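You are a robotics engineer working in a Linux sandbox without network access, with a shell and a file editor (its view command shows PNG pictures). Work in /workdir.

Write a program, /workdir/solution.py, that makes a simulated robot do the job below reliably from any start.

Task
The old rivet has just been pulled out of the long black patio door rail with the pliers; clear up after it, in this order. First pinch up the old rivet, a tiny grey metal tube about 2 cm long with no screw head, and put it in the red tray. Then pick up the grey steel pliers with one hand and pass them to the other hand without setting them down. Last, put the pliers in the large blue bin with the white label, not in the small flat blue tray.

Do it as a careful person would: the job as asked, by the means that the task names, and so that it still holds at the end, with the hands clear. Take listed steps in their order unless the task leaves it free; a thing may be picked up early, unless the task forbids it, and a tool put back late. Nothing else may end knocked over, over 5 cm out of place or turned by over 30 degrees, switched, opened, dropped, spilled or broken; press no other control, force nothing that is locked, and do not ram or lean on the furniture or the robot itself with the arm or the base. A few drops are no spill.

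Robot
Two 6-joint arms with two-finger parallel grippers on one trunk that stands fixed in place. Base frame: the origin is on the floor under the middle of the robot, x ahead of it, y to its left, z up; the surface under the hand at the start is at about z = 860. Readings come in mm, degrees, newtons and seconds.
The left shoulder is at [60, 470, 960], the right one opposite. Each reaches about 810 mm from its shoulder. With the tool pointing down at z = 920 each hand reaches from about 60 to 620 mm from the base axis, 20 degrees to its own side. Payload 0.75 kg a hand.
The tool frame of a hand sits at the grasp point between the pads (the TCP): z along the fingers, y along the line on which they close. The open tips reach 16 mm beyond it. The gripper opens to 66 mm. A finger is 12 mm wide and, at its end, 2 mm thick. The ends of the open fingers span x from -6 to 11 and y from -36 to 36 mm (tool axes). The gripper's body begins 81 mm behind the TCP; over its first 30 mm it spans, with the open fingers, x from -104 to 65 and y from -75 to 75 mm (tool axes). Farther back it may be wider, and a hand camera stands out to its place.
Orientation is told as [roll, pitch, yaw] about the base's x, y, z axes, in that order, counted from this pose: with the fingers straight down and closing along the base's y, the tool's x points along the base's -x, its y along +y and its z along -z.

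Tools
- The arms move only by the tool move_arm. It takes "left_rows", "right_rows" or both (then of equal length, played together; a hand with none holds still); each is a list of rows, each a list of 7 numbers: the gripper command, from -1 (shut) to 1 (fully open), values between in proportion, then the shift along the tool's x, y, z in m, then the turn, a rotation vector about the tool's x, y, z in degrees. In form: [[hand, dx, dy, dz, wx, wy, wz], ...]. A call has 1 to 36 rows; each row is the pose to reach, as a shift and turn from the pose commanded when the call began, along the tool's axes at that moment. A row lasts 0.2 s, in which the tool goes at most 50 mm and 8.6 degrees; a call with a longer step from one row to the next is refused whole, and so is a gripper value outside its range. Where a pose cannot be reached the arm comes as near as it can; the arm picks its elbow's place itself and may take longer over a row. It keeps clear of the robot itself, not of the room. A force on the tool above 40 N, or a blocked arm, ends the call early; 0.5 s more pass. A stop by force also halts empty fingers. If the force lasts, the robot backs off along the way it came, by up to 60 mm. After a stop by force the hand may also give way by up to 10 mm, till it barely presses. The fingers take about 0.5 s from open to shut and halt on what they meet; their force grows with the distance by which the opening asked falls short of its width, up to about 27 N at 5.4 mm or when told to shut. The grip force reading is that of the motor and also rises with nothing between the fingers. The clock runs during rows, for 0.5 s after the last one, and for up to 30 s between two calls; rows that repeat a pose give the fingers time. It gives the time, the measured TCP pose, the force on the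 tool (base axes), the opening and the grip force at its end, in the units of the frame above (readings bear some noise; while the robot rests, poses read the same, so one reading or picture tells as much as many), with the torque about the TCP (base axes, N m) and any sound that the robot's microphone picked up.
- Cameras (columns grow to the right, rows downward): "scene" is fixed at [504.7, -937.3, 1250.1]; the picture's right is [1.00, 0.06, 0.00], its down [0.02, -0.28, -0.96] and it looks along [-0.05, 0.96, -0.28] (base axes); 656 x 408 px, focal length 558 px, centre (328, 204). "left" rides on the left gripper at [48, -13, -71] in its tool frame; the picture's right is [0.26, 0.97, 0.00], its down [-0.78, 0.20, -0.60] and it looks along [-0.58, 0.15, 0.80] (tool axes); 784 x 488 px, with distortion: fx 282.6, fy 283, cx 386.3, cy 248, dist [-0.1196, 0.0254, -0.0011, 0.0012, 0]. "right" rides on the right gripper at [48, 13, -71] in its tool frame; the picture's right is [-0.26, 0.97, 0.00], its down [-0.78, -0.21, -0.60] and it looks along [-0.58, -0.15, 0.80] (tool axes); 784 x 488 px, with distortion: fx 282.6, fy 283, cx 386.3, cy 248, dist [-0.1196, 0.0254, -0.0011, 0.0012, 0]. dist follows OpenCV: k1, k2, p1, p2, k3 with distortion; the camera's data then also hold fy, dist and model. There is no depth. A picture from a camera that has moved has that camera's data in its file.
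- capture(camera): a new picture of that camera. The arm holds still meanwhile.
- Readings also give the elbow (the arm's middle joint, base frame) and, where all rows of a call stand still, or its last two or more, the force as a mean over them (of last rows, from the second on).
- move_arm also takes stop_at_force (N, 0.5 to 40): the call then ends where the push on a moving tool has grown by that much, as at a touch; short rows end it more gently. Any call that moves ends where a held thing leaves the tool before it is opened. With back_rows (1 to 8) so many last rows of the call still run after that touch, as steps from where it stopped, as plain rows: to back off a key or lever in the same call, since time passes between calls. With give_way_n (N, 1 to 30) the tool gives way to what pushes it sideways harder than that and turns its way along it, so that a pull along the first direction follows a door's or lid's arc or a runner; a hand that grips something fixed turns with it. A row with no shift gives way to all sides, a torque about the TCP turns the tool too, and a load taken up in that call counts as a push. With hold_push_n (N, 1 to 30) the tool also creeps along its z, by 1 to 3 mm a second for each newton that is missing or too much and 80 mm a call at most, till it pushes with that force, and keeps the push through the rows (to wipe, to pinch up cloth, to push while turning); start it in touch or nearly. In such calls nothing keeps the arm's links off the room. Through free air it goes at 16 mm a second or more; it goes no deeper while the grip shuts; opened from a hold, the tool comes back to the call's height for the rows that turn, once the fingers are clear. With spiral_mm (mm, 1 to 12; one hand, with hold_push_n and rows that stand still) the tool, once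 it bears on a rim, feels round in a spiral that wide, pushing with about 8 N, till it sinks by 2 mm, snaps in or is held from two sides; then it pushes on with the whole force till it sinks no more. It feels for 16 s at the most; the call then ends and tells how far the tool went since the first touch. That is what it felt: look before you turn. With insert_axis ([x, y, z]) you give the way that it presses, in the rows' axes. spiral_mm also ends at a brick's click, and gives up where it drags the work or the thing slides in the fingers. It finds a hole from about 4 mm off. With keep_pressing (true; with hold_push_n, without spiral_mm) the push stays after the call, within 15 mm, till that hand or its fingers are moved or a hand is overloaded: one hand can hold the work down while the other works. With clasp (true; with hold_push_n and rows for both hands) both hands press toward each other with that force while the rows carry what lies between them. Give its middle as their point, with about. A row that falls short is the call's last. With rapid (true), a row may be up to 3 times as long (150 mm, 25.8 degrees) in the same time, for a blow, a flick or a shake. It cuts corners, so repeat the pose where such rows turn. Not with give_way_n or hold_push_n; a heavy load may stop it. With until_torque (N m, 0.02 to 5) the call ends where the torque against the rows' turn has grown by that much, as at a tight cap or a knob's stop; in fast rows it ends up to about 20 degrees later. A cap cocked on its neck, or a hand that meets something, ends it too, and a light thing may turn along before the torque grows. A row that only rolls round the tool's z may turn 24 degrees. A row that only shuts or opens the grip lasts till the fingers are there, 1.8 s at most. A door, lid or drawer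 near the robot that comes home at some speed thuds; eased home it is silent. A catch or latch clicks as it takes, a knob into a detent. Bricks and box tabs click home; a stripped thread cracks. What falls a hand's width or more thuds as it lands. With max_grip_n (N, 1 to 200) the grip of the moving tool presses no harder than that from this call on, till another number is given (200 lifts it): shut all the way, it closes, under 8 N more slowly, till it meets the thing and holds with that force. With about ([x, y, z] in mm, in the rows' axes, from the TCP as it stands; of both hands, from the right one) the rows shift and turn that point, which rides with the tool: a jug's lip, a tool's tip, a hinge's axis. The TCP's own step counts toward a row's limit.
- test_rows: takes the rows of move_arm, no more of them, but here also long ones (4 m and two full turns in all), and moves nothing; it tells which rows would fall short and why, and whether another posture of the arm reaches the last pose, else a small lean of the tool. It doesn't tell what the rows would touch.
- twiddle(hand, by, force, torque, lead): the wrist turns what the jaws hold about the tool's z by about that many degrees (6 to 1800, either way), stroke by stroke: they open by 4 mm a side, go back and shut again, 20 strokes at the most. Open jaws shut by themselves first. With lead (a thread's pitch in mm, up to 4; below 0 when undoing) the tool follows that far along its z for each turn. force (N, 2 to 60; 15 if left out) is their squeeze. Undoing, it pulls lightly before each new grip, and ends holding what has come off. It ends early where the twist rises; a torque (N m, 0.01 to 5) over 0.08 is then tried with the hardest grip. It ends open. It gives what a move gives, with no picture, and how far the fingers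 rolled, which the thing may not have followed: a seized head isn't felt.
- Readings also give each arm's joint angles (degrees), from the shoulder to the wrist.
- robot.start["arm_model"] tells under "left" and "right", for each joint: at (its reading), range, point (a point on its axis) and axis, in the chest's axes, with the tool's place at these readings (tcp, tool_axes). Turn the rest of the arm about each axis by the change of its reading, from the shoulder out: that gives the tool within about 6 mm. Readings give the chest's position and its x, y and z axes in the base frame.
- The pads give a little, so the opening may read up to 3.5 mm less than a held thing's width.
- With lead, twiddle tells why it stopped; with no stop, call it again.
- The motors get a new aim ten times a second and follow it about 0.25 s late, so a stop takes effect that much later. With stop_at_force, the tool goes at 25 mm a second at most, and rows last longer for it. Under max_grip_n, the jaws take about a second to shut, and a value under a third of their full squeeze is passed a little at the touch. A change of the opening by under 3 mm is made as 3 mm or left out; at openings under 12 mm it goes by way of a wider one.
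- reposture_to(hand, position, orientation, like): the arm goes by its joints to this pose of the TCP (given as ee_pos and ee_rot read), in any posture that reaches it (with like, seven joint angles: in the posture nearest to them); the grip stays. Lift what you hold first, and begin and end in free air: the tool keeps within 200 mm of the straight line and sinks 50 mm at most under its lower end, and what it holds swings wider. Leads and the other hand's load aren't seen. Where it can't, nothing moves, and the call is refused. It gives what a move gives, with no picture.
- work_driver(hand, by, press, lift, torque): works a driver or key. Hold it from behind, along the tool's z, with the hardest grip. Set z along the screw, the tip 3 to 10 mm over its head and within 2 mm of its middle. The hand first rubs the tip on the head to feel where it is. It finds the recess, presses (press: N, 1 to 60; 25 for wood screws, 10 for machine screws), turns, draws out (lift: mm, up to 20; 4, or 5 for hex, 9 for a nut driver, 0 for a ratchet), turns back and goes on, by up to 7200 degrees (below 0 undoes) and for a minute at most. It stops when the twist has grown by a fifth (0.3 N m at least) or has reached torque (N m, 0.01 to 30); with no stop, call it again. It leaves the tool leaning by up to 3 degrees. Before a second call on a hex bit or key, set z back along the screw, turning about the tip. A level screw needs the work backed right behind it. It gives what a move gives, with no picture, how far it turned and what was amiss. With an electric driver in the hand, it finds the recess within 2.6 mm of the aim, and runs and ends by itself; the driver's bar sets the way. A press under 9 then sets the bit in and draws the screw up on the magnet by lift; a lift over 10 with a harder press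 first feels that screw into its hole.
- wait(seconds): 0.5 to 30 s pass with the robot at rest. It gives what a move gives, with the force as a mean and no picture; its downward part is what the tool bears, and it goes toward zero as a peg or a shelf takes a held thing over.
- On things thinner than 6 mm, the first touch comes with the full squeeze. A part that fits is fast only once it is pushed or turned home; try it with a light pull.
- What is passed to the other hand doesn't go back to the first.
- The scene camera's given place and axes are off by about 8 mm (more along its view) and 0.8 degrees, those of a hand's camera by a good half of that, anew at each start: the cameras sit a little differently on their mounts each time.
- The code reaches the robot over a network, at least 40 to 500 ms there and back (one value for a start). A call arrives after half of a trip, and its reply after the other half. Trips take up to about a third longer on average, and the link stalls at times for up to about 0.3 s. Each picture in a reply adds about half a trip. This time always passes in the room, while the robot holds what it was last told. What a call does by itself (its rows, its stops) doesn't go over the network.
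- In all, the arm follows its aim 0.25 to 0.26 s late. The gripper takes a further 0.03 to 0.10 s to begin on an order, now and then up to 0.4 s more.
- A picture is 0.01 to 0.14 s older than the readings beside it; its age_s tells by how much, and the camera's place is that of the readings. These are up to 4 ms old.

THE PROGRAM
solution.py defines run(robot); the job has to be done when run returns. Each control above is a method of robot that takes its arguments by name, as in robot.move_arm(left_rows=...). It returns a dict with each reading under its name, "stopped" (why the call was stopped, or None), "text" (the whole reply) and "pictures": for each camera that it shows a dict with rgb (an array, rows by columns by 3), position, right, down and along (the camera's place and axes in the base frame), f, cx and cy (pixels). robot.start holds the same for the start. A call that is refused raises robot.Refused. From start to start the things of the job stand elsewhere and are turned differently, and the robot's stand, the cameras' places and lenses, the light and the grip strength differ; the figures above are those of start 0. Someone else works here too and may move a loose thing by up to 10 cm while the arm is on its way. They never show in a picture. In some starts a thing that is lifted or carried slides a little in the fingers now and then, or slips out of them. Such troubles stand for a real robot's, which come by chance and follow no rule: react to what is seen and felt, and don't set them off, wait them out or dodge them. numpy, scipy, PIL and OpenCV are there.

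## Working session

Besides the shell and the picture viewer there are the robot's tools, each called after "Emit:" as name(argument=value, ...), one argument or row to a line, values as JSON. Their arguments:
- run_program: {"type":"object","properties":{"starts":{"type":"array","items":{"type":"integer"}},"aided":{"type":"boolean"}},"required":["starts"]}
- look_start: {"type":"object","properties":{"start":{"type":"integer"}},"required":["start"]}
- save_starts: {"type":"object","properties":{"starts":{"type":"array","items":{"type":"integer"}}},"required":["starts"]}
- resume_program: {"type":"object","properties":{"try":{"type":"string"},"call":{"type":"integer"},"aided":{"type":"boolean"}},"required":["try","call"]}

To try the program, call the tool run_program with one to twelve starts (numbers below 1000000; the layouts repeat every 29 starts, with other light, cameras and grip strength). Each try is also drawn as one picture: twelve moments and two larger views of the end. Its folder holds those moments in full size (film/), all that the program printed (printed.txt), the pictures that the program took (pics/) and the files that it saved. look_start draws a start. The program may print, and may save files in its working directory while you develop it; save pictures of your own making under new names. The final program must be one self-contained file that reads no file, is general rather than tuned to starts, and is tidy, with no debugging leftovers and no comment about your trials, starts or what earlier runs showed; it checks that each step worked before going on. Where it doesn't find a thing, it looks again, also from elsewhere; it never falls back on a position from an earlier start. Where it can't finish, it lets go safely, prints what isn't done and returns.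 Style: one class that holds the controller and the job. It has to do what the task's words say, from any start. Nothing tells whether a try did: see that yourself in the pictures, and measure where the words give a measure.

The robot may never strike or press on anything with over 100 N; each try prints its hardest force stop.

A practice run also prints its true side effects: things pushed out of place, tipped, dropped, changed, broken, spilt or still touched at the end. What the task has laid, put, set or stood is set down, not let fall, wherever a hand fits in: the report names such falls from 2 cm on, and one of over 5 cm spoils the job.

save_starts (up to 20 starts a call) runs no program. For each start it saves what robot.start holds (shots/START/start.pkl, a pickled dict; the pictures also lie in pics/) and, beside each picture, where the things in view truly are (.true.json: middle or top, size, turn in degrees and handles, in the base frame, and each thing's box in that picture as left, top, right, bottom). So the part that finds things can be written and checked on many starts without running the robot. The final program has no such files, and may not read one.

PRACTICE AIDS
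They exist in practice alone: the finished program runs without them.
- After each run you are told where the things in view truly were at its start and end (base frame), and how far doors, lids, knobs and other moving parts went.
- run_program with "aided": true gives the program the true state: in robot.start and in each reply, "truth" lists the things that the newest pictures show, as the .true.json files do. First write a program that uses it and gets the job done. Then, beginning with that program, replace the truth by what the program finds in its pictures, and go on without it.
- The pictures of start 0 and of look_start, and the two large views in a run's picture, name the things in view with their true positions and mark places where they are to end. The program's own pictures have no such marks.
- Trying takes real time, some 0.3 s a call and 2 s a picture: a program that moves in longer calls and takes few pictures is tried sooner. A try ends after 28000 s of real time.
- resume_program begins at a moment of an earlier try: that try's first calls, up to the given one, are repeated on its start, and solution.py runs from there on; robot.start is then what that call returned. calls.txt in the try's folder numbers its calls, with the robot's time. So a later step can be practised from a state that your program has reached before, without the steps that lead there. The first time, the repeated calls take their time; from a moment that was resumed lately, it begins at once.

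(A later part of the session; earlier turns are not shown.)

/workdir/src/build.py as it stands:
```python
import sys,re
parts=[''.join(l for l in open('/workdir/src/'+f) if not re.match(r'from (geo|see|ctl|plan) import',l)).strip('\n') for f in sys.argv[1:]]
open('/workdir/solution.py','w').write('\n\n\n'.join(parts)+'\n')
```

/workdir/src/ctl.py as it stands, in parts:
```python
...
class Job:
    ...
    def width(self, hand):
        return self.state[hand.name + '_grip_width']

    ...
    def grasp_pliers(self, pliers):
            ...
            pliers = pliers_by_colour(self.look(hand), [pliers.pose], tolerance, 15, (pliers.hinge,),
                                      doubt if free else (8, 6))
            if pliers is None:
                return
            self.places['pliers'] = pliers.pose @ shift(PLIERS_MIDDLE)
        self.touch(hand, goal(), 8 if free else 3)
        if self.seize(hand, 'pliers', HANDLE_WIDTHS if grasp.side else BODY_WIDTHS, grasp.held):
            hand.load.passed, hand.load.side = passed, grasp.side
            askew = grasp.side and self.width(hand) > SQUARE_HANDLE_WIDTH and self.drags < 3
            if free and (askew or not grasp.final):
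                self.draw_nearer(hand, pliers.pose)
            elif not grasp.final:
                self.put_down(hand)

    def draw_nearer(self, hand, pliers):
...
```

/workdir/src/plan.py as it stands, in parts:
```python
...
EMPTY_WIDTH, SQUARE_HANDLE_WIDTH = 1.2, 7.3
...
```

```bash
cd /workdir/src; cat geo.py plan.py dbg.py fault.py g.sh
```

```text
"""Clear the bench: old rivet into the red tray, pliers from hand to hand and into the blue bin.

Lengths are in mm and angles in degrees. A pose is a 4 x 4 matrix, in the base frame unless said otherwise.
"""
from contextlib import suppress
from functools import partial
from itertools import product
from types import SimpleNamespace as Rec

import cv2
import numpy as np
from numpy.linalg import inv, norm
from scipy.ndimage import binary_fill_holes, map_coordinates
from scipy.optimize import least_squares
from scipy.signal import correlate
from scipy.spatial.transform import Rotation

BENCH_Z = 860.0
FULL_OPENING = 66.0
TIP = np.array([2.7, 0.0, 16.4])
JOINTS = [0, 1, 3, 4, 5, 6]
WRIST_REACH = 586.0
UP = np.array([0.0, 0.0, 1.0])


# Geometry

def unit(v):
    v = np.asarray(v, float)
    return v / np.maximum(norm(v, axis=-1, keepdims=True), 1e-9)


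def pose(axes=np.eye(3), place=(0, 0, 0)):
    axes, place = np.asarray(axes, float), np.asarray(place, float)
    out = np.zeros(np.broadcast_shapes(axes.shape[:-2], place.shape[:-1]) + (4, 4))
    out[..., :3, :3], out[..., :3, 3], out[..., 3, 3] = axes, place, 1
    return out


def vector(x, y, z):
    return np.stack(np.broadcast_arrays(x, y, z), -1).astype(float)


def shift(x=0, y=0, z=0):
    return pose(place=vector(x, y, z))


def spin(x=0, y=0, z=0):
    return pose(Rotation.from_rotvec(vector(x, y, z), degrees=True).as_matrix())


def nudge(six):
    return shift(*six[:3]) @ spin(*six[3:6])


def place_of(frame):
    return frame[..., :3, 3]


def turn_of(frame):
    return Rotation.from_matrix(frame[..., :3, :3]).as_rotvec(degrees=True)


def yaw_of(frame):
    return np.degrees(np.arctan2(frame[..., 1, 0], frame[..., 0, 0]))


def carry(frame, points):
    place = place_of(frame) if frame.ndim == 2 else place_of(frame)[:, None]
    return points @ np.swapaxes(frame[..., :3, :3], -1, -2) + place


def levelled(frame, z=BENCH_Z):
    return shift(frame[0, 3], frame[1, 3], z) @ spin(z=yaw_of(frame))


def grid(**ranges):
    """All combinations of the given values, one flat array per name."""
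    columns = np.array(list(product(*ranges.values())), float).T
    return Rec(**dict(zip(ranges, columns)))


DOWN = spin(y=180)
TIP_TO_TOOL = shift(*-TIP)


def read_pose(reply, hand):
    axes = Rotation.from_euler('xyz', reply[hand + '_ee_rot'], degrees=True).as_matrix()
    return pose(axes, reply[hand + '_ee_pos']) @ DOWN


# Arm kinematics

def chain_of(start, hand):
    model = start['arm_model'][hand]
    chest = pose(np.array(start['chest axes']).T, start['chest position'])
    points = carry(chest, np.array(model['point'])[JOINTS])
    upper, fore = points[2] - points[1], points[4] - points[2]
    side = np.sign(model['axis'][0][2])
    return Rec(shoulder=points[1], upper=norm(upper), fore=norm(fore), reach=WRIST_REACH,
               hand=norm(carry(chest, np.array(model['tcp'])) - points[4]),
               crook=model['at'][JOINTS[2]] - np.degrees(np.arccos(unit(upper) @ unit(fore))),
               sign=np.array([side, 1, 1, side, 1, side]), limits=np.array(model['range'], float)[JOINTS])


def euler(order, *angles):
    return Rotation.from_euler(order, np.stack(angles, -1), degrees=True).as_matrix()


def forward(chain, joints):
    q = np.moveaxis(joints * chain.sign, -1, 0)
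    upper, fore = euler('ZY', q[0], q[1] + chain.crook), euler('ZY', q[0], q[1] + q[2])
    tool = fore @ euler('ZYZ', *q[3:])
    wrist = chain.shoulder + chain.upper * upper[..., 2] + chain.fore * fore[..., 2]
    return pose(tool, wrist + chain.hand * tool[..., 2])


def inverse(chain, tool):
    """Joint angles for tool poses, and the room that is left to the arm's limits (below 0: out of reach)."""
    wrist = place_of(tool) - chain.hand * tool[..., :3, 2] - chain.shoulder
    span, a, b = norm(wrist, axis=-1), chain.upper, chain.fore
    bend = np.arccos(np.clip((span ** 2 - a * a - b * b) / (2 * a * b), -1, 1))
    lean = np.arctan2(norm(wrist[..., :2], axis=-1), wrist[..., 2]) - np.arctan2(b * np.sin(bend), a + b * np.cos(bend))
    swing = np.arctan2(wrist[..., 1], wrist[..., 0])
    m = np.swapaxes(euler('ZY', np.degrees(swing), np.degrees(lean + bend)), -1, -2) @ tool[..., :3, :3]
    q = np.stack([swing, lean, bend, np.arctan2(m[..., 1, 2], m[..., 0, 2]), np.arccos(np.clip(m[..., 2, 2], -1, 1)),
                  np.arctan2(m[..., 2, 1], -m[..., 2, 0])], -1)
    q = (np.degrees(q) + [0, -chain.crook, chain.crook, 0, 0, 0]) * chain.sign
    slack = np.minimum(q - chain.limits[:, 0], chain.limits[:, 1] - q)[..., [0, 1, 3, 4, 5]].min(-1)
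    return q, np.minimum(chain.reach - span, 2 * np.minimum(slack - 3, q[..., 4] - 8))


def within_reach(chain, tool):
    """The same fingertip places, with the tool leant toward the shoulder as far as the arm's length demands.

    A stretched arm reads its friction as a large force, so its whole length is used near the bench only.
    """
    tip = tool[..., :3, :3] @ TIP + place_of(tool)
    reach = chain.reach - np.clip((tip[..., 2] - BENCH_Z - 15) / 5, 0, 14)
    back, home = place_of(tool) - chain.hand * tool[..., :3, 2] - tip, chain.shoulder - tip
    a, b = norm(back, axis=-1), norm(home, axis=-1)
    angle = np.arccos(np.clip((unit(back) * unit(home)).sum(-1), -1, 1))
    allowed = np.arccos(np.clip((a * a + b * b - reach ** 2) / (2 * a * b), -1, 1))
    turn = unit(np.cross(back, home)) * np.degrees(np.maximum(angle - allowed, 0))[..., None]
    return pose(place=tip) @ spin(*turn.T) @ pose(place=-tip) @ tool


def turned(axes, frame):
    """A frame turned where it stands."""
    return pose(axes @ frame[..., :3, :3], place_of(frame))


def apart(a, b):
    """The level distance between two frames."""
    return norm((place_of(a) - place_of(b))[..., :2], axis=-1)


def tilt_of(frame):
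    return np.degrees(np.arccos(np.clip(frame[..., 2, 2], -1, 1)))
from see import *
# Planning

WORK_AREA = shift(550, -50, BENCH_Z)
MAP_HALF, MAP_STEP = 500, 5.0
MAP_CELLS = cells_of(WORK_AREA, MAP_HALF, MAP_STEP)
SURVEY_SPOTS = [(400, -40), (400, 110), (420, -220), (600, 110), (760, -200), (620, -80), (630, -260)]
TRAVEL_HEIGHT = 110.0
# Pinches of the rivet, across it and end to end: yaws, opening, widths that tell a hold, cost.
RIVET_PINCHES = [([turn + skew for turn in (0, 180) for skew in (-24, -12, 0, 12, 24)], 22.0, (1.5, 7.5), 0),
                 ((90, 270), 38.0, (16.0, 27.0), 6)]
HANDLE_WIDTHS, BODY_WIDTHS = (3.0, 12.0), (20.0, 44.0)
EMPTY_WIDTH, SQUARE_HANDLE_WIDTH = 1.2, 7.3
# The opening that fingers across both halves read, and the place along the pliers that goes with it.
BODY_TAPER = ((23, 26, 31, 34, 39), (-21, -26, -34, -39, -55))
# Kinds of grasp: places along the pliers with the best first, sides (0: across both halves), largest roll, opening.
PLIERS_GRASPS = {'handle': ((-76, -84, -92, -100), (-1, 1), 16, 24.0), 'balance': ((-36,), (0,), 8, 58.0),
                 'head': ((-10, 10), (0,), 8, 54.0), 'slanted': ((-100, -80, -120, -135), (-1, 1), 32, 24.0)}
TAKE_AT, TAKE_DEPTH = -31.0, 9.0
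FLIP = spin(x=180)
HOPELESS = 130


def hand_points(width):
    """Points along the edges of the fingers, the gripper's body and its cameras, in the tool's frame."""
    lines = [[(x0, y0, 16.5), (x1, y1, -30), (x2, y2, -52), (x2, y2, -81)] for x0, y0, x1, y1, x2, y2 in
             ((7.7, 2.2, 17, 22.5, 27, 28), (-2.2, 2.2, -19, 22.5, -27, 28),
              (7.7, 0, 17, 5, 27, 7), (-2.2, 0, -19, 5, -27, 7))]
    finger = np.concatenate([np.vstack([line[0], along_edges(line, 12)[0]]) for line in lines])
    blocks = [((-30, 30), (-75, 75), -81), ((-30, 30), (-75, 75), -130), ((35, 63), (-28, 28), -74),
              ((-104, 65), (-32, 32), -92), ((-104, 65), (-32, 32), -130)]
    ring = ((0, 0), (0, 1), (1, 1), (1, 0), (0, 0))
    body = [along_edges([(x[i], y[j], z) for i, j in ring], 16)[0] for x, y, z in blocks]
    body += [[(x[i], y[j], z) for i, j in product((0, 1), repeat=2)] for x, y, z in blocks]
    return np.concatenate([finger_points(finger, -1, width), finger_points(finger, 1, width), *body])


def pliers_points(hinge=0):
    flat = np.concatenate(pliers_polygons(hinge))
    return np.pad(flat, ((0, 0), (0, 1)), constant_values=-PLIERS_THICKNESS / 2)


def level_rectangle(length, width):
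    return vector(np.array([-1, 0, 1])[:, None] * length / 2, np.array([-1, 0, 1]) * width / 2, 0).reshape(-1, 3)


def box_gap(box, size, points, within=False):
    """How far points stay from a box's walls and rim, from outside or from within."""
    local = carry(inv(box), points)
    over = np.abs(local[..., :2]) - size[:2] / 2 + 7.5
    side = norm(np.maximum(over, 0), axis=-1) + np.minimum(over.max(-1), 0) - 7.5
    side, above = -side - BOX_WALL if within else side, local[..., 2] - size[2]
    return np.where((side > 0) & (above > 0), np.hypot(side, above), np.maximum(side, above))


def lack(value, wanted, scale):
    return (np.maximum(wanted - value, 0) / scale) ** 2


def leaning(yaw, pitch, roll):
    """A tool whose fingertips stand at the origin; at a yaw of 0 its camera is on the side of -x."""
    return spin(z=yaw) @ spin(y=pitch) @ spin(x=roll) @ DOWN @ TIP_TO_TOOL


def fingertips(width):
    return np.array([(x, side * (width / 2 + 2.2), TIP[2]) for x in (-2.2, 7.7) for side in (-1, 1)])


def on_ground(tools, width):
    """Tools raised so that the lowest corner of their fingertips is at z = 0."""
    return shift(z=-carry(tools, fingertips(width))[..., 2].min(-1)) @ tools


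def grip_line(x, side, hinge):
    """The frame of a handle's middle line at x (side 0: of the line between the halves), in the frame of the pliers."""
    marks, offsets = [-134, -114, -94, -74, -54], [22.5, 23.0, 21.8, 19.2, 15.4]
    slope = (np.interp(x + 4, marks, offsets) - np.interp(x - 4, marks, offsets)) / 8
    return spin(z=-side * hinge / 2) @ shift(x, side * np.interp(x, marks, offsets)) @ spin(z=side * np.degrees(slope))


def body_holds(yaw, pitch):
    """Poses of the pliers in the frame of a tool whose fingers lie across both halves."""
    return inv(shift(TAKE_AT) @ leaning(yaw, pitch, 0) @ shift(z=TAKE_DEPTH))


def diagonals():
    """The four ways in which the pliers fit on the bin's floor, in the bin's frame."""
    return spin(z=np.array([53.0, 127.0, 233.0, 307.0])) @ shift(-PLIERS_MIDDLE + 8, 0, BOX_WALL + PLIERS_THICKNESS / 2)


import pickle,time,traceback,warnings
warnings.filterwarnings('ignore',message='Gimbal')
np.set_printoptions(precision=1,suppress=True,linewidth=220)
LOG=open('log.txt','w'); VIEWS=[]; CALL=[0]
def log(*a): print(f'[{CALL[0]}]',*[f'{x:.2f}' if isinstance(x,float) else x for x in a],file=LOG,flush=True)
class Spy:
    def __init__(s,r): s.r=r; s.start=r.start; s.Refused=r.Refused; s.truth=None; s.keep(r.start)
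    def keep(s,rep):
        if rep.get('truth'): s.truth={**(s.truth or {}),**{t['name']:t for t in rep['truth']}}
    def __getattr__(s,n):
        def f(**k):
            rep=getattr(s.r,n)(**k); CALL[0]+=1; s.keep(rep)
            if n!='capture':
                h='left' if 'left_rows' in k or k.get('hand')=='left' else 'right'
                log('   ',n[:4],h[0],'t',rep.get('time_s'),rep.get(h+'_ee_pos'),rep.get(h+'_ee_rot'),'F',rep.get(h+'_contact_force'),'w',rep.get('left_grip_width'),rep.get('right_grip_width'),'g',rep.get(h+'_grip_force'),rep.get('stopped') or '',[l for l in rep.get('text','').split('\n') if any(w in l for w in('reach','ound','thud','clear','short','leaves','left the'))] or '')
                if rep.get('stopped'): log('STOP',rep['stopped'],'|',' '.join(l for l in rep['text'].split('\n') if not l.startswith(('left_','right_','chest','time'))))
            return rep
        return f
_vo=Job.view_of
def view_of(self,hand,picture):
    v=_vo(self,hand,picture); VIEWS.append(dict(call=CALL[0],hand=hand.name,picture={k:x for k,x in picture.items() if k!='rgb'},camera=v.camera,tool=v.tool,mount=hand.mount,tilt=hand.tilt,width=self.width(hand),held=self.load_parts(hand),truth=self.robot.truth)); pickle.dump(VIEWS,open('views.pkl','wb')); return v
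Job.view_of=view_of
_fo=Job.follow
def follow(self,hand,path,*a,**k):
    r=_fo(self,hand,path,*a,**k); log('      miss',carry(read_pose(self.state,hand.name),TIP)-carry(forward(hand.chain,path[-1]),TIP),'q',np.round(path[-1]).astype(int)); return r
Job.follow=follow
def brief(r):
    if r is None: return 'None'
    if isinstance(r,list): return '['+', '.join(map(brief,r))+']'
    if isinstance(r,np.ndarray) and r.shape==(4,4): return f'<{place_of(r)} {Rotation.from_matrix(r[:3,:3]).as_euler("xyz",degrees=True)}>'
    if isinstance(r,Rec): return r.name if hasattr(r,'chain') else 'view' if hasattr(r,'lens') else '{'+' '.join(f'{k}={brief(v)}' for k,v in vars(r).items())+'}'
    if isinstance(r,float): return f'{r:.2f}'
    if isinstance(r,np.ndarray) and r.size>12: return 'array'
    return str(r)
def traced(name):
    f=globals()[name]
    def g(*a,**k):
        r=f(*a,**k); log('  ',name,*[x for x in a if isinstance(x,str)],brief(r)); return r
    globals()[name]=g
for n in('find_box','pliers_by_colour','pliers_by_edges','find_rivet','foreign_area'): traced(n)
def tracem(name):
    f=getattr(Job,name)
    def g(self,*a,**k):
        if name[:5] not in('rivet','plier','stowi','meeti','level','touch','seize','next_','takin'): log('>>',name,*[brief(x) for x in a if not callable(x)])
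        r=f(self,*a,**k); log('<<',name,*([self.width(a[0])] if name in('seize','stowing') else []),*([brief(x) for x in r] if isinstance(r,tuple) else [brief(r)]),*([turn_of(pose(a[0].tilt))] if name=='level' else [])); return r
    setattr(Job,name,g)
for n in('rivet_grasp','rivet_drop','pliers_grasp','stowing','meeting','level','pinch_rivet','approach','skim','bring','seize','put_down','locate_box','locate_rivet','locate_pliers','grasp_pliers','draw_nearer','drag','gaze','pass_pliers','stow_pliers','touch','persist','withdraw'):
    if hasattr(Job,n): tracem(n)
_print=print
def print(*a,**k):
    if 'file' not in k: log('PRINT',*a)
    _print(*a,**k)
def run(robot):
    j=Job(Spy(robot))
    try: j.run()
    finally: log('mounts',j.left.mount_fit,place_of(j.left.mount),j.right.mount_fit,place_of(j.right.mount),'t',j.state['time_s'])
FAULT='taker'
ARM=dict(on=False,n=1)
_send=Job.send
def drop(self,hand):
    ARM['n']-=1; log('FAULT at',self.tip(hand)); load,hand.load=hand.load,None
    hand.opening=self.width(hand)+16; _send(self,hand,[hand.aim]*4)
    hand.opening=0; hand.load=load; _send(self,hand,[hand.aim]*4)
def send(self,hand,aims,**o):
    k=hand.load and (('rivet' if hand.load.kind=='rivet' else 'taker' if hand.load.passed else 'giver'))
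    g=self.other(hand)
    if FAULT=='meet' and ARM['n'] and g.load and g.load.kind=='pliers' and not hand.load: drop(self,g)
    if k==FAULT and ARM['n'] and len(aims)>6 and not o and norm((place_of(aims[-1])-place_of(aims[0]))[:2])>60:
        rng=np.random.default_rng(int(abs(self.robot.start['left_ee_pos'][1]*10+self.robot.start['right_ee_pos'][0]*1000)))
        cut=max(int(rng.uniform(0.1,0.9)*len(aims)),1); _send(self,hand,aims[:cut]); drop(self,hand)
        return _send(self,hand,aims[cut:])
    return _send(self,hand,aims,**o)
Job.send=send
awk -v a=$2 -v b=$3 '{n=substr($1,2)+0; if(n>=a&&n<=b)print}' /workdir/runs/$1/log.txt | grep -v "find_box\|<< level\|<< stowing\|pliers_grasp\|STOP${X:+\|$X}" | sed 's/  */ /g; s/hinge=0.00 //; s/pose=//g; s/\[ /[/g; s/(the readings.*//; s/stopped in row \([0-9]*\).*force on the tool.*/FORCE \1/; s/the commanded pose.*//' | awk '/ miss /{sub(/^\[[0-9]*\] miss/," m"); printf "%s",$0; next}{printf "\n%s",$0}' | cut -c1-${W:-210}; echo
```

```bash
cd /workdir/src; cp ctl.py ctl_v8.py; python3 - <<'E'
s=open('ctl.py').read()
old="""            askew = grasp.side and self.width(hand) > SQUARE_HANDLE_WIDTH and self.drags < 3
            if free and (askew or not grasp.final):
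                self.draw_nearer(hand, pliers.pose)
"""
new="""            askew = grasp.side and self.width(hand) > SQUARE_HANDLE_WIDTH
            if free and (askew and self.drags < 3 or not grasp.final and self.drags < 4):
                self.draw_nearer(hand, pliers.pose)
"""
assert old in s
open('ctl.py','w').write(s.replace(old,new))
E
for r in /workdir/runs/022_*; do echo $r $(grep -c '>> draw_nearer' $r/log.txt); done
python3 build.py geo.py see.py plan.py ctl.py dbg.py fault.py; ls /workdir/runs | tail -12
```

```text
/workdir/runs/022_start33 1
/workdir/runs/022_start37 0
/workdir/runs/022_start45 1
/workdir/runs/022_start46 1
/workdir/runs/022_start48 1
/workdir/runs/022_start66 0
/workdir/runs/022_start77 1
/workdir/runs/022_start8 1
022_start66
022_start77
022_start8
023_start0
023_start13
023_start2
023_start22
023_start7
024_start0
024_start2
024_start25
024_start9
```

Emit:
run_program(
  starts=[25],
  aided=true,
)

```text
start 25: the program ran to its end; ended at 375 s after 137 calls; force stops 0; side effects: none; picture: runs/025_start25/film.png
truly, at the start (base frame, mm): old hollow rivet middle [370.0, -80.0, 862.0], turned -90.0 degrees; red scrap tray middle [383.0, -224.0, 875.0], turned 174.0 degrees; slip-joint pliers middle [585.0, -223.0, 866.0], turned 143.0 degrees; blue roller bin middle [529.0, -21.0, 890.0], turned 85.0 degrees; patio door rail middle [379.0, 520.0, 898.0], turned -90.0 degrees; driver chuck middle [353.0, -379.0, 885.0], turned to -0.0 degrees (shut 0.0, open 360.0); torque collar middle [351.0, -406.0, 885.0], turned to 80.0 degrees (shut 0.0, open 240.0); direction switch middle [319.0, -456.0, 885.0], slid to 14.0 (shut 0.0, open 14.0); driver trigger middle [389.0, -444.0, 885.0], slid to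 -0.0 (shut 0.0, open 8.0); deck board offcut middle [388.0, 284.0, 872.0], turned -90.0 degrees; cordless driver middle [399.0, -470.0, 885.0], turned 86.0 degrees; orange front battery latch middle [493.0, -448.0, 885.0], turned to -0.0 degrees (shut 0.0, open 7.0); orange-latched battery middle [483.0, -476.0, 885.0], turned 86.0 degrees; worn wheel at the rail's vice end middle [359.0, 163.0, 897.0], turned to 0.0 degrees (shut 0.0, open 360.0); pliers handle middle [561.0, -235.0, 864.0], turned to 11.0 degrees (shut 0.0, open 26.0); worn door roller middle [369.0, 142.0, 896.0], turned -91.0 degrees
truly, at the end (base frame, mm): old hollow rivet middle [387.0, -249.0, 866.0], turned -56.0 degrees; red scrap tray middle [393.0, -252.0, 875.0], turned 168.0 degrees; slip-joint pliers middle [533.0, -6.0, 870.0], turned 142.0 degrees; blue roller bin middle [536.0, -18.0, 890.0], turned 86.0 degrees; driver chuck middle [353.0, -379.0, 885.0], turned to -0.0 degrees (shut 0.0, open 360.0); torque collar middle [351.0, -406.0, 885.0], turned to 80.0 degrees (shut 0.0, open 240.0); direction switch middle [319.0, -456.0, 885.0], slid to 14.0 (shut 0.0, open 14.0); driver trigger middle [389.0, -444.0, 885.0], slid to -0.0 (shut 0.0, open 8.0); cordless driver middle [399.0, -470.0, 885.0], turned 86.0 degrees; deck board offcut middle [388.0, 284.0, 872.0], turned -90.0 degrees; patio door rail middle [379.0, 520.0, 898.0], turned -90.0 degrees; worn wheel at the rail's vice end middle [359.0, 163.0, 897.0], turned to 0.0 degrees (shut 0.0, open 360.0); worn door roller middle [369.0, 142.0, 896.0], turned -91.0 degrees; orange front battery latch middle [493.0, -448.0, 885.0], turned to -0.0 degrees (shut 0.0, open 7.0); orange-latched battery middle [483.0, -476.0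, 885.0], turned 86.0 degrees; old slotted screw middle [379.0, 104.0, 898.0], turned 0.0 degrees
truly, parts that move: driver chuck turns from 0 (shut) to 360 (open) degrees: -0 at the start, -0 to -0 on the way, -0 at the end; torque collar turns from 0 (shut) to 240 (open) degrees: 80 at the start, 80 to 80 on the way, 80 at the end; direction switch slides from 0 (shut) to 14 (open) mm: 14 at the start, 14 to 14 on the way, 14 at the end; driver trigger slides from 0 (shut) to 8 (open) mm: -0 at the start, -0 to -0 on the way, -0 at the end; orange front battery latch turns from 0 (shut) to 7 (open) degrees: -0 at the start, -0 to -0 on the way, -0 at the end; worn wheel at the rail's vice end turns from 0 (shut) to 360 (open) degrees: 0 at the start, 0 to 0 on the way, 0 at the end; pliers handle turns from 0 (shut) to 26 (open) degrees: 11 at the start, -0 to 26 on the way, -0 at the end; steel roller wheel turns from 0 (shut) to 360 (open) degrees: -0 at the start, -0 to -0 on the way, -0 at the end
Trying again: the pliers slipped out of the left hand.
Done: put the rivet in the red tray
Done: pass the pliers to the other hand
Done: put the pliers in the blue bin
Done: take the hands clear
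```

```bash
cd /workdir/src; python3 build.py geo.py see.py plan.py ctl.py dbg.py; grep -c FAULT /workdir/solution.py
```

```text
0
```

Emit:
run_program(
  starts=[203,204,205,206,207,208,209,210,211,212,213,214],
)

```text
start 203: the program ran to its end; ended at 230 s after 77 calls; force stops 0; side effects: none; picture: runs/026_start203/film.png
truly, at the start (base frame, mm): old hollow rivet middle [370.0, -30.0, 862.0], turned -90.0 degrees; red scrap tray middle [428.0, -235.0, 875.0], turned 95.0 degrees; slip-joint pliers middle [609.0, -294.0, 866.0], turned -165.0 degrees; blue roller bin middle [510.0, -7.0, 890.0], turned 151.0 degrees; old slotted screw middle [379.0, 154.0, 898.0], turned 0.0 degrees; worn door roller middle [369.0, 192.0, 896.0], turned -91.0 degrees; driver chuck middle [353.0, -329.0, 885.0], turned to -0.0 degrees (shut 0.0, open 360.0); worn wheel at the rail's vice end middle [359.0, 213.0, 897.0], turned to 0.0 degrees (shut 0.0, open 360.0); torque collar middle [351.0, -356.0, 885.0], turned to 80.0 degrees (shut 0.0, open 240.0); direction switch middle [319.0, -406.0, 885.0], slid to 14.0 (shut 0.0, open 14.0); driver trigger middle [389.0, -394.0, 885.0], slid to -0.0 (shut 0.0, open 8.0); cordless driver middle [399.0, -420.0, 885.0], turned 86.0 degrees; orange front battery latch middle [493.0, -398.0, 885.0], turned to -0.0 degrees (shut 0.0, open 7.0); deck board offcut middle [388.0, 334.0, 872.0], turned -90.0 degrees; orange-latched battery middle [483.0, -426.0, 885.0], turned 86.0 degrees; orange rear battery latch middle [489.0, -454.0, 885.0], turned to -0.0 degrees (shut 0.0, open 7.0)
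truly, at the end (base frame, mm): old hollow rivet middle [428.0, -235.0, 866.0], turned -60.0 degrees; red scrap tray middle [428.0, -235.0, 875.0], turned 95.0 degrees; slip-joint pliers middle [504.0, 1.0, 869.0], turned 95.0 degrees; blue roller bin middle [510.0, -7.0, 890.0], turned 151.0 degrees; direction switch middle [319.0, -406.0, 885.0], slid to 14.0 (shut 0.0, open 14.0); torque collar middle [351.0, -356.0, 885.0], turned to 80.0 degrees (shut 0.0, open 240.0); driver chuck middle [353.0, -329.0, 885.0], turned to -0.0 degrees (shut 0.0, open 360.0); cordless driver middle [399.0, -420.0, 885.0], turned 86.0 degrees; driver trigger middle [389.0, -394.0, 885.0], slid to -0.0 (shut 0.0, open 8.0); deck board offcut middle [388.0, 334.0, 872.0], turned -90.0 degrees; orange front battery latch middle [493.0, -398.0, 885.0], turned to -0.0 degrees (shut 0.0, open 7.0); patio door rail middle [379.0, 570.0, 898.0], turned -90.0 degrees; orange-latched battery middle [483.0, -426.0, 885.0], turned 86.0 degrees; orange rear battery latch middle [489.0, -454.0, 885.0], turned to -0.0 degrees (shut 0.0, open 7.0)
truly, parts that move: driver chuck turns from 0 (shut) to 360 (open) degrees: -0 at the start, -0 to -0 on the way, -0 at the end; worn wheel at the rail's vice end turns from 0 (shut) to 360 (open) degrees: 0 at the start, 0 to 0 on the way, 0 at the end; torque collar turns from 0 (shut) to 240 (open) degrees: 80 at the start, 80 to 80 on the way, 80 at the end; direction switch slides from 0 (shut) to 14 (open) mm: 14 at the start, 14 to 14 on the way, 14 at the end; driver trigger slides from 0 (shut) to 8 (open) mm: -0 at the start, -0 to -0 on the way, -0 at the end; orange front battery latch turns from 0 (shut) to 7 (open) degrees: -0 at the start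, -0 to -0 on the way, -0 at the end; orange rear battery latch turns from 0 (shut) to 7 (open) degrees: -0 at the start, -0 to -0 on the way, -0 at the end; nylon roller wheel turns from 0 (shut) to 360 (open) degrees: -0 at the start, -0 to -0 on the way, -0 at the end
Done: put the rivet in the red tray
Done: pass the pliers to the other hand
Done: put the pliers in the blue bin
Done: take the hands clear

start 204: the program ran to its end; ended at 203 s after 80 calls; force stops 0; side effects: none; picture: runs/026_start204/film.png
truly, at the start (base frame, mm): old hollow rivet middle [370.0, -80.0, 862.0], turned -90.0 degrees; red scrap tray middle [512.0, -291.0, 875.0], turned -138.0 degrees; slip-joint pliers middle [656.0, -268.0, 866.0], turned -88.0 degrees; blue roller bin middle [546.0, 18.0, 890.0], turned 0.0 degrees; old slotted screw middle [379.0, 104.0, 898.0], turned 0.0 degrees; worn door roller middle [369.0, 142.0, 896.0], turned -91.0 degrees; worn wheel at the rail's vice end middle [359.0, 163.0, 897.0], turned to 0.0 degrees (shut 0.0, open 360.0); driver chuck middle [353.0, -379.0, 885.0], turned to -0.0 degrees (shut 0.0, open 360.0); torque collar middle [351.0, -406.0, 885.0], turned to 80.0 degrees (shut 0.0, open 240.0); deck board offcut middle [388.0, 284.0, 872.0], turned -90.0 degrees; direction switch middle [319.0, -456.0, 885.0], slid to 14.0 (shut 0.0, open 14.0); driver trigger middle [389.0, -444.0, 885.0], slid to -0.0 (shut 0.0, open 8.0); cordless driver middle [399.0, -470.0, 885.0], turned 86.0 degrees; orange front battery latch middle [493.0, -448.0, 885.0], turned to -0.0 degrees (shut 0.0, open 7.0); orange-latched battery middle [483.0, -476.0, 885.0], turned 86.0 degrees
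truly, at the end (base frame, mm): old hollow rivet middle [512.0, -293.0, 866.0], turned -69.0 degrees; red scrap tray middle [512.0, -291.0, 875.0], turned -138.0 degrees; slip-joint pliers middle [541.0, 14.0, 869.0], turned 126.0 degrees; blue roller bin middle [546.0, 18.0, 890.0], turned 0.0 degrees; driver chuck middle [353.0, -379.0, 885.0], turned to -0.0 degrees (shut 0.0, open 360.0); torque collar middle [351.0, -406.0, 885.0], turned to 80.0 degrees (shut 0.0, open 240.0); direction switch middle [319.0, -456.0, 885.0], slid to 14.0 (shut 0.0, open 14.0); driver trigger middle [389.0, -444.0, 885.0], slid to -0.0 (shut 0.0, open 8.0); cordless driver middle [399.0, -470.0, 885.0], turned 86.0 degrees; deck board offcut middle [388.0, 284.0, 872.0], turned -90.0 degrees; patio door rail middle [379.0, 520.0, 898.0], turned -90.0 degrees; orange front battery latch middle [493.0, -448.0, 885.0], turned to -0.0 degrees (shut 0.0, open 7.0); orange-latched battery middle [483.0, -476.0, 885.0], turned 86.0 degrees
truly, parts that move: worn wheel at the rail's vice end turns from 0 (shut) to 360 (open) degrees: 0 at the start, 0 to 0 on the way, 0 at the end; driver chuck turns from 0 (shut) to 360 (open) degrees: -0 at the start, -0 to -0 on the way, -0 at the end; torque collar turns from 0 (shut) to 240 (open) degrees: 80 at the start, 80 to 80 on the way, 80 at the end; direction switch slides from 0 (shut) to 14 (open) mm: 14 at the start, 14 to 14 on the way, 14 at the end; driver trigger slides from 0 (shut) to 8 (open) mm: -0 at the start, -0 to -0 on the way, -0 at the end; orange front battery latch turns from 0 (shut) to 7 (open) degrees: -0 at the start, -0 to -0 on the way, -0 at the end; nylon roller wheel turns from 0 (shut) to 360 (open) degrees: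 -0 at the start, -0 to -0 on the way, -0 at the end; pliers handle turns from 0 (shut) to 26 (open) degrees: 11 at the start, -0 to 11 on the way, 0 at the end
Done: put the rivet in the red tray
Done: pass the pliers to the other hand
Done: put the pliers in the blue bin
Done: take the hands clear

start 205: the program ran to its end; ended at 213 s after 75 calls; force stops 0; side effects: none; picture: runs/026_start205/film.png
truly, at the start (base frame, mm): old hollow rivet middle [370.0, -30.0, 862.0], turned -90.0 degrees; red scrap tray middle [399.0, -164.0, 875.0], turned 132.0 degrees; slip-joint pliers middle [605.0, -193.0, 866.0], turned 68.0 degrees; blue roller bin middle [543.0, 74.0, 890.0], turned -9.0 degrees; old slotted screw middle [379.0, 154.0, 898.0], turned 0.0 degrees; worn door roller middle [369.0, 192.0, 896.0], turned -91.0 degrees; worn wheel at the rail's vice end middle [359.0, 213.0, 897.0], turned to 0.0 degrees (shut 0.0, open 360.0); driver chuck middle [353.0, -328.0, 885.0], turned to -0.0 degrees (shut 0.0, open 360.0); torque collar middle [352.0, -356.0, 885.0], turned to 80.0 degrees (shut 0.0, open 240.0); direction switch middle [319.0, -406.0, 885.0], slid to 14.0 (shut 0.0, open 14.0); driver trigger middle [389.0, -394.0, 885.0], slid to -0.0 (shut 0.0, open 8.0); cordless driver middle [399.0, -420.0, 885.0], turned 86.0 degrees; deck board offcut middle [388.0, 334.0, 872.0], turned -90.0 degrees; orange front battery latch middle [493.0, -398.0, 885.0], turned to -0.0 degrees (shut 0.0, open 7.0); pliers handle middle [587.0, -173.0, 864.0], turned to 11.0 degrees (shut 0.0, open 26.0); orange-latched battery middle [483.0, -426.0, 885.0], turned 86.0 degrees
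truly, at the end (base frame, mm): old hollow rivet middle [400.0, -164.0, 866.0], turned -47.0 degrees; red scrap tray middle [399.0, -164.0, 875.0], turned 132.0 degrees; slip-joint pliers middle [534.0, 78.0, 869.0], turned 119.0 degrees; blue roller bin middle [543.0, 74.0, 890.0], turned -9.0 degrees; direction switch middle [319.0, -406.0, 885.0], slid to 14.0 (shut 0.0, open 14.0); torque collar middle [352.0, -356.0, 885.0], turned to 80.0 degrees (shut 0.0, open 240.0); driver chuck middle [353.0, -328.0, 885.0], turned to -0.0 degrees (shut 0.0, open 360.0); cordless driver middle [399.0, -420.0, 885.0], turned 86.0 degrees; driver trigger middle [389.0, -394.0, 885.0], slid to -0.0 (shut 0.0, open 8.0); deck board offcut middle [388.0, 334.0, 872.0], turned -90.0 degrees; patio door rail middle [379.0, 570.0, 898.0], turned -90.0 degrees; orange front battery latch middle [493.0, -398.0, 885.0], turned to -0.0 degrees (shut 0.0, open 7.0); orange-latched battery middle [483.0, -426.0, 885.0], turned 86.0 degrees
truly, parts that move: worn wheel at the rail's vice end turns from 0 (shut) to 360 (open) degrees: 0 at the start, 0 to 0 on the way, 0 at the end; driver chuck turns from 0 (shut) to 360 (open) degrees: -0 at the start, -0 to -0 on the way, -0 at the end; torque collar turns from 0 (shut) to 240 (open) degrees: 80 at the start, 80 to 80 on the way, 80 at the end; direction switch slides from 0 (shut) to 14 (open) mm: 14 at the start, 14 to 14 on the way, 14 at the end; driver trigger slides from 0 (shut) to 8 (open) mm: -0 at the start, -0 to -0 on the way, -0 at the end; orange front battery latch turns from 0 (shut) to 7 (open) degrees: -0 at the start, -0 to -0 on the way, -0 at the end; pliers handle turns from 0 (shut) to 26 (open) degrees: 11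 at the start, -0 to 26 on the way, -0 at the end; nylon roller wheel turns from 0 (shut) to 360 (open) degrees: -0 at the start, -0 to -0 on the way, -0 at the end
Done: put the rivet in the red tray
Done: pass the pliers to the other hand
Done: put the pliers in the blue bin
Done: take the hands clear

start 206: the program ran to its end; ended at 206 s after 76 calls; force stops 0; side effects: none; picture: runs/026_start206/film.png
truly, at the start (base frame, mm): old hollow rivet middle [370.0, -80.0, 862.0], turned -90.0 degrees; red scrap tray middle [396.0, -200.0, 875.0], turned 26.0 degrees; slip-joint pliers middle [704.0, -307.0, 866.0], turned 114.0 degrees; blue roller bin middle [548.0, 13.0, 890.0], turned -1.0 degrees; old slotted screw middle [379.0, 104.0, 898.0], turned 0.0 degrees; worn door roller middle [369.0, 142.0, 896.0], turned -91.0 degrees; worn wheel at the rail's vice end middle [359.0, 163.0, 897.0], turned to 0.0 degrees (shut 0.0, open 360.0); driver chuck middle [353.0, -378.0, 885.0], turned to -0.0 degrees (shut 0.0, open 360.0); torque collar middle [352.0, -406.0, 885.0], turned to 80.0 degrees (shut 0.0, open 240.0); deck board offcut middle [388.0, 284.0, 872.0], turned -90.0 degrees; direction switch middle [319.0, -456.0, 885.0], slid to 14.0 (shut 0.0, open 14.0); driver trigger middle [389.0, -444.0, 885.0], slid to -0.0 (shut 0.0, open 8.0); cordless driver middle [399.0, -470.0, 885.0], turned 86.0 degrees; orange-latched battery middle [483.0, -476.0, 885.0], turned 86.0 degrees
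truly, at the end (base frame, mm): old hollow rivet middle [397.0, -200.0, 866.0], turned -52.0 degrees; red scrap tray middle [396.0, -200.0, 875.0], turned 26.0 degrees; slip-joint pliers middle [538.0, 13.0, 869.0], turned 125.0 degrees; blue roller bin middle [548.0, 13.0, 890.0], turned -1.0 degrees; driver chuck middle [353.0, -378.0, 885.0], turned to -0.0 degrees (shut 0.0, open 360.0); torque collar middle [352.0, -406.0, 885.0], turned to 80.0 degrees (shut 0.0, open 240.0); direction switch middle [319.0, -456.0, 885.0], slid to 14.0 (shut 0.0, open 14.0); driver trigger middle [389.0, -444.0, 885.0], slid to -0.0 (shut 0.0, open 8.0); cordless driver middle [399.0, -470.0, 885.0], turned 86.0 degrees; deck board offcut middle [388.0, 284.0, 872.0], turned -90.0 degrees; patio door rail middle [379.0, 520.0, 898.0], turned -90.0 degrees; orange front battery latch middle [493.0, -448.0, 885.0], turned to -0.0 degrees (shut 0.0, open 7.0); orange-latched battery middle [483.0, -476.0, 885.0], turned 86.0 degrees
truly, parts that move: worn wheel at the rail's vice end turns from 0 (shut) to 360 (open) degrees: 0 at the start, 0 to 0 on the way, 0 at the end; driver chuck turns from 0 (shut) to 360 (open) degrees: -0 at the start, -0 to -0 on the way, -0 at the end; torque collar turns from 0 (shut) to 240 (open) degrees: 80 at the start, 80 to 80 on the way, 80 at the end; direction switch slides from 0 (shut) to 14 (open) mm: 14 at the start, 14 to 14 on the way, 14 at the end; driver trigger slides from 0 (shut) to 8 (open) mm: -0 at the start, -0 to -0 on the way, -0 at the end; nylon roller wheel turns from 0 (shut) to 360 (open) degrees: -0 at the start, -0 to -0 on the way, -0 at the end; pliers handle turns from 0 (shut) to 26 (open) degrees: 11 at the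 start, -0 to 26 on the way, 0 at the end; orange front battery latch turns from 0 (shut) to 7 (open) degrees: -0 at the start, -0 to -0 on the way, -0 at the end
Done: put the rivet in the red tray
Done: pass the pliers to the other hand
Done: put the pliers in the blue bin
Done: take the hands clear

start 207: the program ran to its end; ended at 227 s after 92 calls; force stops 0; side effects: none; picture: runs/026_start207/film.png
truly, at the start (base frame, mm): old hollow rivet middle [370.0, 20.0, 862.0], turned -90.0 degrees; red scrap tray middle [488.0, -149.0, 875.0], turned -89.0 degrees; slip-joint pliers middle [675.0, -163.0, 866.0], turned 139.0 degrees; blue roller bin middle [515.0, 87.0, 890.0], turned -83.0 degrees; old slotted screw middle [379.0, 204.0, 898.0], turned 0.0 degrees; worn door roller middle [369.0, 242.0, 896.0], turned -91.0 degrees; worn wheel at the rail's vice end middle [360.0, 263.0, 897.0], turned to 0.0 degrees (shut 0.0, open 360.0); driver chuck middle [353.0, -279.0, 885.0], turned to -0.0 degrees (shut 0.0, open 360.0); torque collar middle [351.0, -306.0, 885.0], turned to 80.0 degrees (shut 0.0, open 240.0); direction switch middle [319.0, -356.0, 885.0], slid to 14.0 (shut 0.0, open 14.0); cordless driver middle [399.0, -370.0, 885.0], turned 86.0 degrees; deck board offcut middle [388.0, 384.0, 872.0], turned -90.0 degrees; orange front battery latch middle [493.0, -348.0, 885.0], turned to -0.0 degrees (shut 0.0, open 7.0); orange-latched battery middle [483.0, -376.0, 885.0], turned 86.0 degrees; orange rear battery latch middle [489.0, -404.0, 885.0], turned to -0.0 degrees (shut 0.0, open 7.0)
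truly, at the end (base frame, mm): red scrap tray middle [488.0, -149.0, 875.0], turned -89.0 degrees; slip-joint pliers middle [508.0, 81.0, 869.0], turned 149.0 degrees; blue roller bin middle [515.0, 87.0, 890.0], turned -83.0 degrees; direction switch middle [319.0, -356.0, 885.0], slid to 14.0 (shut 0.0, open 14.0); torque collar middle [351.0, -306.0, 885.0], turned to 80.0 degrees (shut 0.0, open 240.0); cordless driver middle [399.0, -370.0, 885.0], turned 86.0 degrees; driver chuck middle [353.0, -279.0, 885.0], turned to -0.0 degrees (shut 0.0, open 360.0); driver trigger middle [389.0, -344.0, 885.0], slid to -0.0 (shut 0.0, open 8.0); deck board offcut middle [388.0, 384.0, 872.0], turned -90.0 degrees; orange-latched battery middle [483.0, -376.0, 885.0], turned 86.0 degrees; orange front battery latch middle [493.0, -348.0, 885.0], turned to -0.0 degrees (shut 0.0, open 7.0); orange rear battery latch middle [489.0, -404.0, 885.0], turned to -0.0 degrees (shut 0.0, open 7.0); patio door rail middle [379.0, 620.0, 898.0], turned -90.0 degrees; pliers handle middle [507.0, 99.0, 871.0], turned to -0.0 degrees (shut 0.0, open 26.0)
truly, parts that move: worn wheel at the rail's vice end turns from 0 (shut) to 360 (open) degrees: 0 at the start, 0 to 0 on the way, 0 at the end; driver chuck turns from 0 (shut) to 360 (open) degrees: -0 at the start, -0 to -0 on the way, -0 at the end; torque collar turns from 0 (shut) to 240 (open) degrees: 80 at the start, 80 to 80 on the way, 80 at the end; direction switch slides from 0 (shut) to 14 (open) mm: 14 at the start, 14 to 14 on the way, 14 at the end; orange front battery latch turns from 0 (shut) to 7 (open) degrees: -0 at the start, -0 to -0 on the way, -0 at the end; orange rear battery latch turns from 0 (shut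) to 7 (open) degrees: -0 at the start, -0 to -0 on the way, -0 at the end; pliers handle turns from 0 (shut) to 26 (open) degrees: 11 at the start, -0 to 26 on the way, -0 at the end; nylon roller wheel turns from 0 (shut) to 360 (open) degrees: -0 at the start, -0 to -0 on the way, -0 at the end
Done: put the rivet in the red tray
Done: pass the pliers to the other hand
Done: put the pliers in the blue bin
Done: take the hands clear

start 208: the program ran to its end; ended at 186 s after 75 calls; force stops 0; side effects: none; picture: runs/026_start208/film.png
truly, at the start (base frame, mm): old hollow rivet middle [370.0, 20.0, 862.0], turned -90.0 degrees; red scrap tray middle [440.0, -164.0, 875.0], turned 38.0 degrees; slip-joint pliers middle [601.0, -180.0, 866.0], turned 103.0 degrees; blue roller bin middle [535.0, 119.0, 890.0], turned -3.0 degrees; driver chuck middle [353.0, -278.0, 885.0], turned to -0.0 degrees (shut 0.0, open 360.0); old slotted screw middle [379.0, 204.0, 898.0], turned 0.0 degrees; torque collar middle [352.0, -306.0, 885.0], turned to 80.0 degrees (shut 0.0, open 240.0); worn wheel at the rail's vice end middle [359.0, 263.0, 897.0], turned to 0.0 degrees (shut 0.0, open 360.0); direction switch middle [319.0, -356.0, 885.0], slid to 14.0 (shut 0.0, open 14.0); driver trigger middle [389.0, -344.0, 885.0], slid to -0.0 (shut 0.0, open 8.0); cordless driver middle [399.0, -370.0, 885.0], turned 86.0 degrees; orange front battery latch middle [493.0, -348.0, 885.0], turned to -0.0 degrees (shut 0.0, open 7.0); orange-latched battery middle [483.0, -376.0, 885.0], turned 86.0 degrees; pliers handle middle [575.0, -174.0, 864.0], turned to 11.0 degrees (shut 0.0, open 26.0); orange rear battery latch middle [489.0, -404.0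, 885.0], turned to -0.0 degrees (shut 0.0, open 7.0); deck board offcut middle [388.0, 384.0, 872.0], turned -90.0 degrees
truly, at the end (base frame, mm): old hollow rivet middle [442.0, -164.0, 866.0], turned -51.0 degrees; red scrap tray middle [440.0, -164.0, 875.0], turned 38.0 degrees; slip-joint pliers middle [526.0, 121.0, 869.0], turned 124.0 degrees; blue roller bin middle [535.0, 119.0, 890.0], turned -3.0 degrees; direction switch middle [319.0, -356.0, 885.0], slid to 14.0 (shut 0.0, open 14.0); torque collar middle [352.0, -306.0, 885.0], turned to 80.0 degrees (shut 0.0, open 240.0); cordless driver middle [399.0, -370.0, 885.0], turned 86.0 degrees; driver chuck middle [353.0, -278.0, 885.0], turned to -0.0 degrees (shut 0.0, open 360.0); driver trigger middle [389.0, -344.0, 885.0], slid to -0.0 (shut 0.0, open 8.0); deck board offcut middle [388.0, 384.0, 872.0], turned -90.0 degrees; orange-latched battery middle [483.0, -376.0, 885.0], turned 86.0 degrees; orange front battery latch middle [493.0, -348.0, 885.0], turned to -0.0 degrees (shut 0.0, open 7.0); orange rear battery latch middle [489.0, -404.0, 885.0], turned to -0.0 degrees (shut 0.0, open 7.0); patio door rail middle [379.0, 620.0, 898.0], turned -90.0 degrees; pliers handle middle [534.0, 137.0, 871.0], turned to 0.0 degrees (shut 0.0, open 26.0)
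truly, parts that move: driver chuck turns from 0 (shut) to 360 (open) degrees: -0 at the start, -0 to -0 on the way, -0 at the end; torque collar turns from 0 (shut) to 240 (open) degrees: 80 at the start, 80 to 80 on the way, 80 at the end; worn wheel at the rail's vice end turns from 0 (shut) to 360 (open) degrees: 0 at the start, 0 to 0 on the way, 0 at the end; direction switch slides from 0 (shut) to 14 (open) mm: 14 at the start, 14 to 14 on the way, 14 at the end; driver trigger slides from 0 (shut) to 8 (open) mm: -0 at the start, -0 to -0 on the way, -0 at the end; orange front battery latch turns from 0 (shut) to 7 (open) degrees: -0 at the start, -0 to -0 on the way, -0 at the end; pliers handle turns from 0 (shut) to 26 (open) degrees: 11 at the start, -0 to 26 on the way, 0 at the end; orange rear battery latch turns from 0 (shut) to 7 (open) degrees: -0 at the start, -0 to -0 on the way, -0 at the end
Done: put the rivet in the red tray
Done: pass the pliers to the other hand
Done: put the pliers in the blue bin
Done: take the hands clear

start 209: the program ran to its end; ended at 201 s after 77 calls; force stops 0; side effects: none; picture: runs/026_start209/film.png
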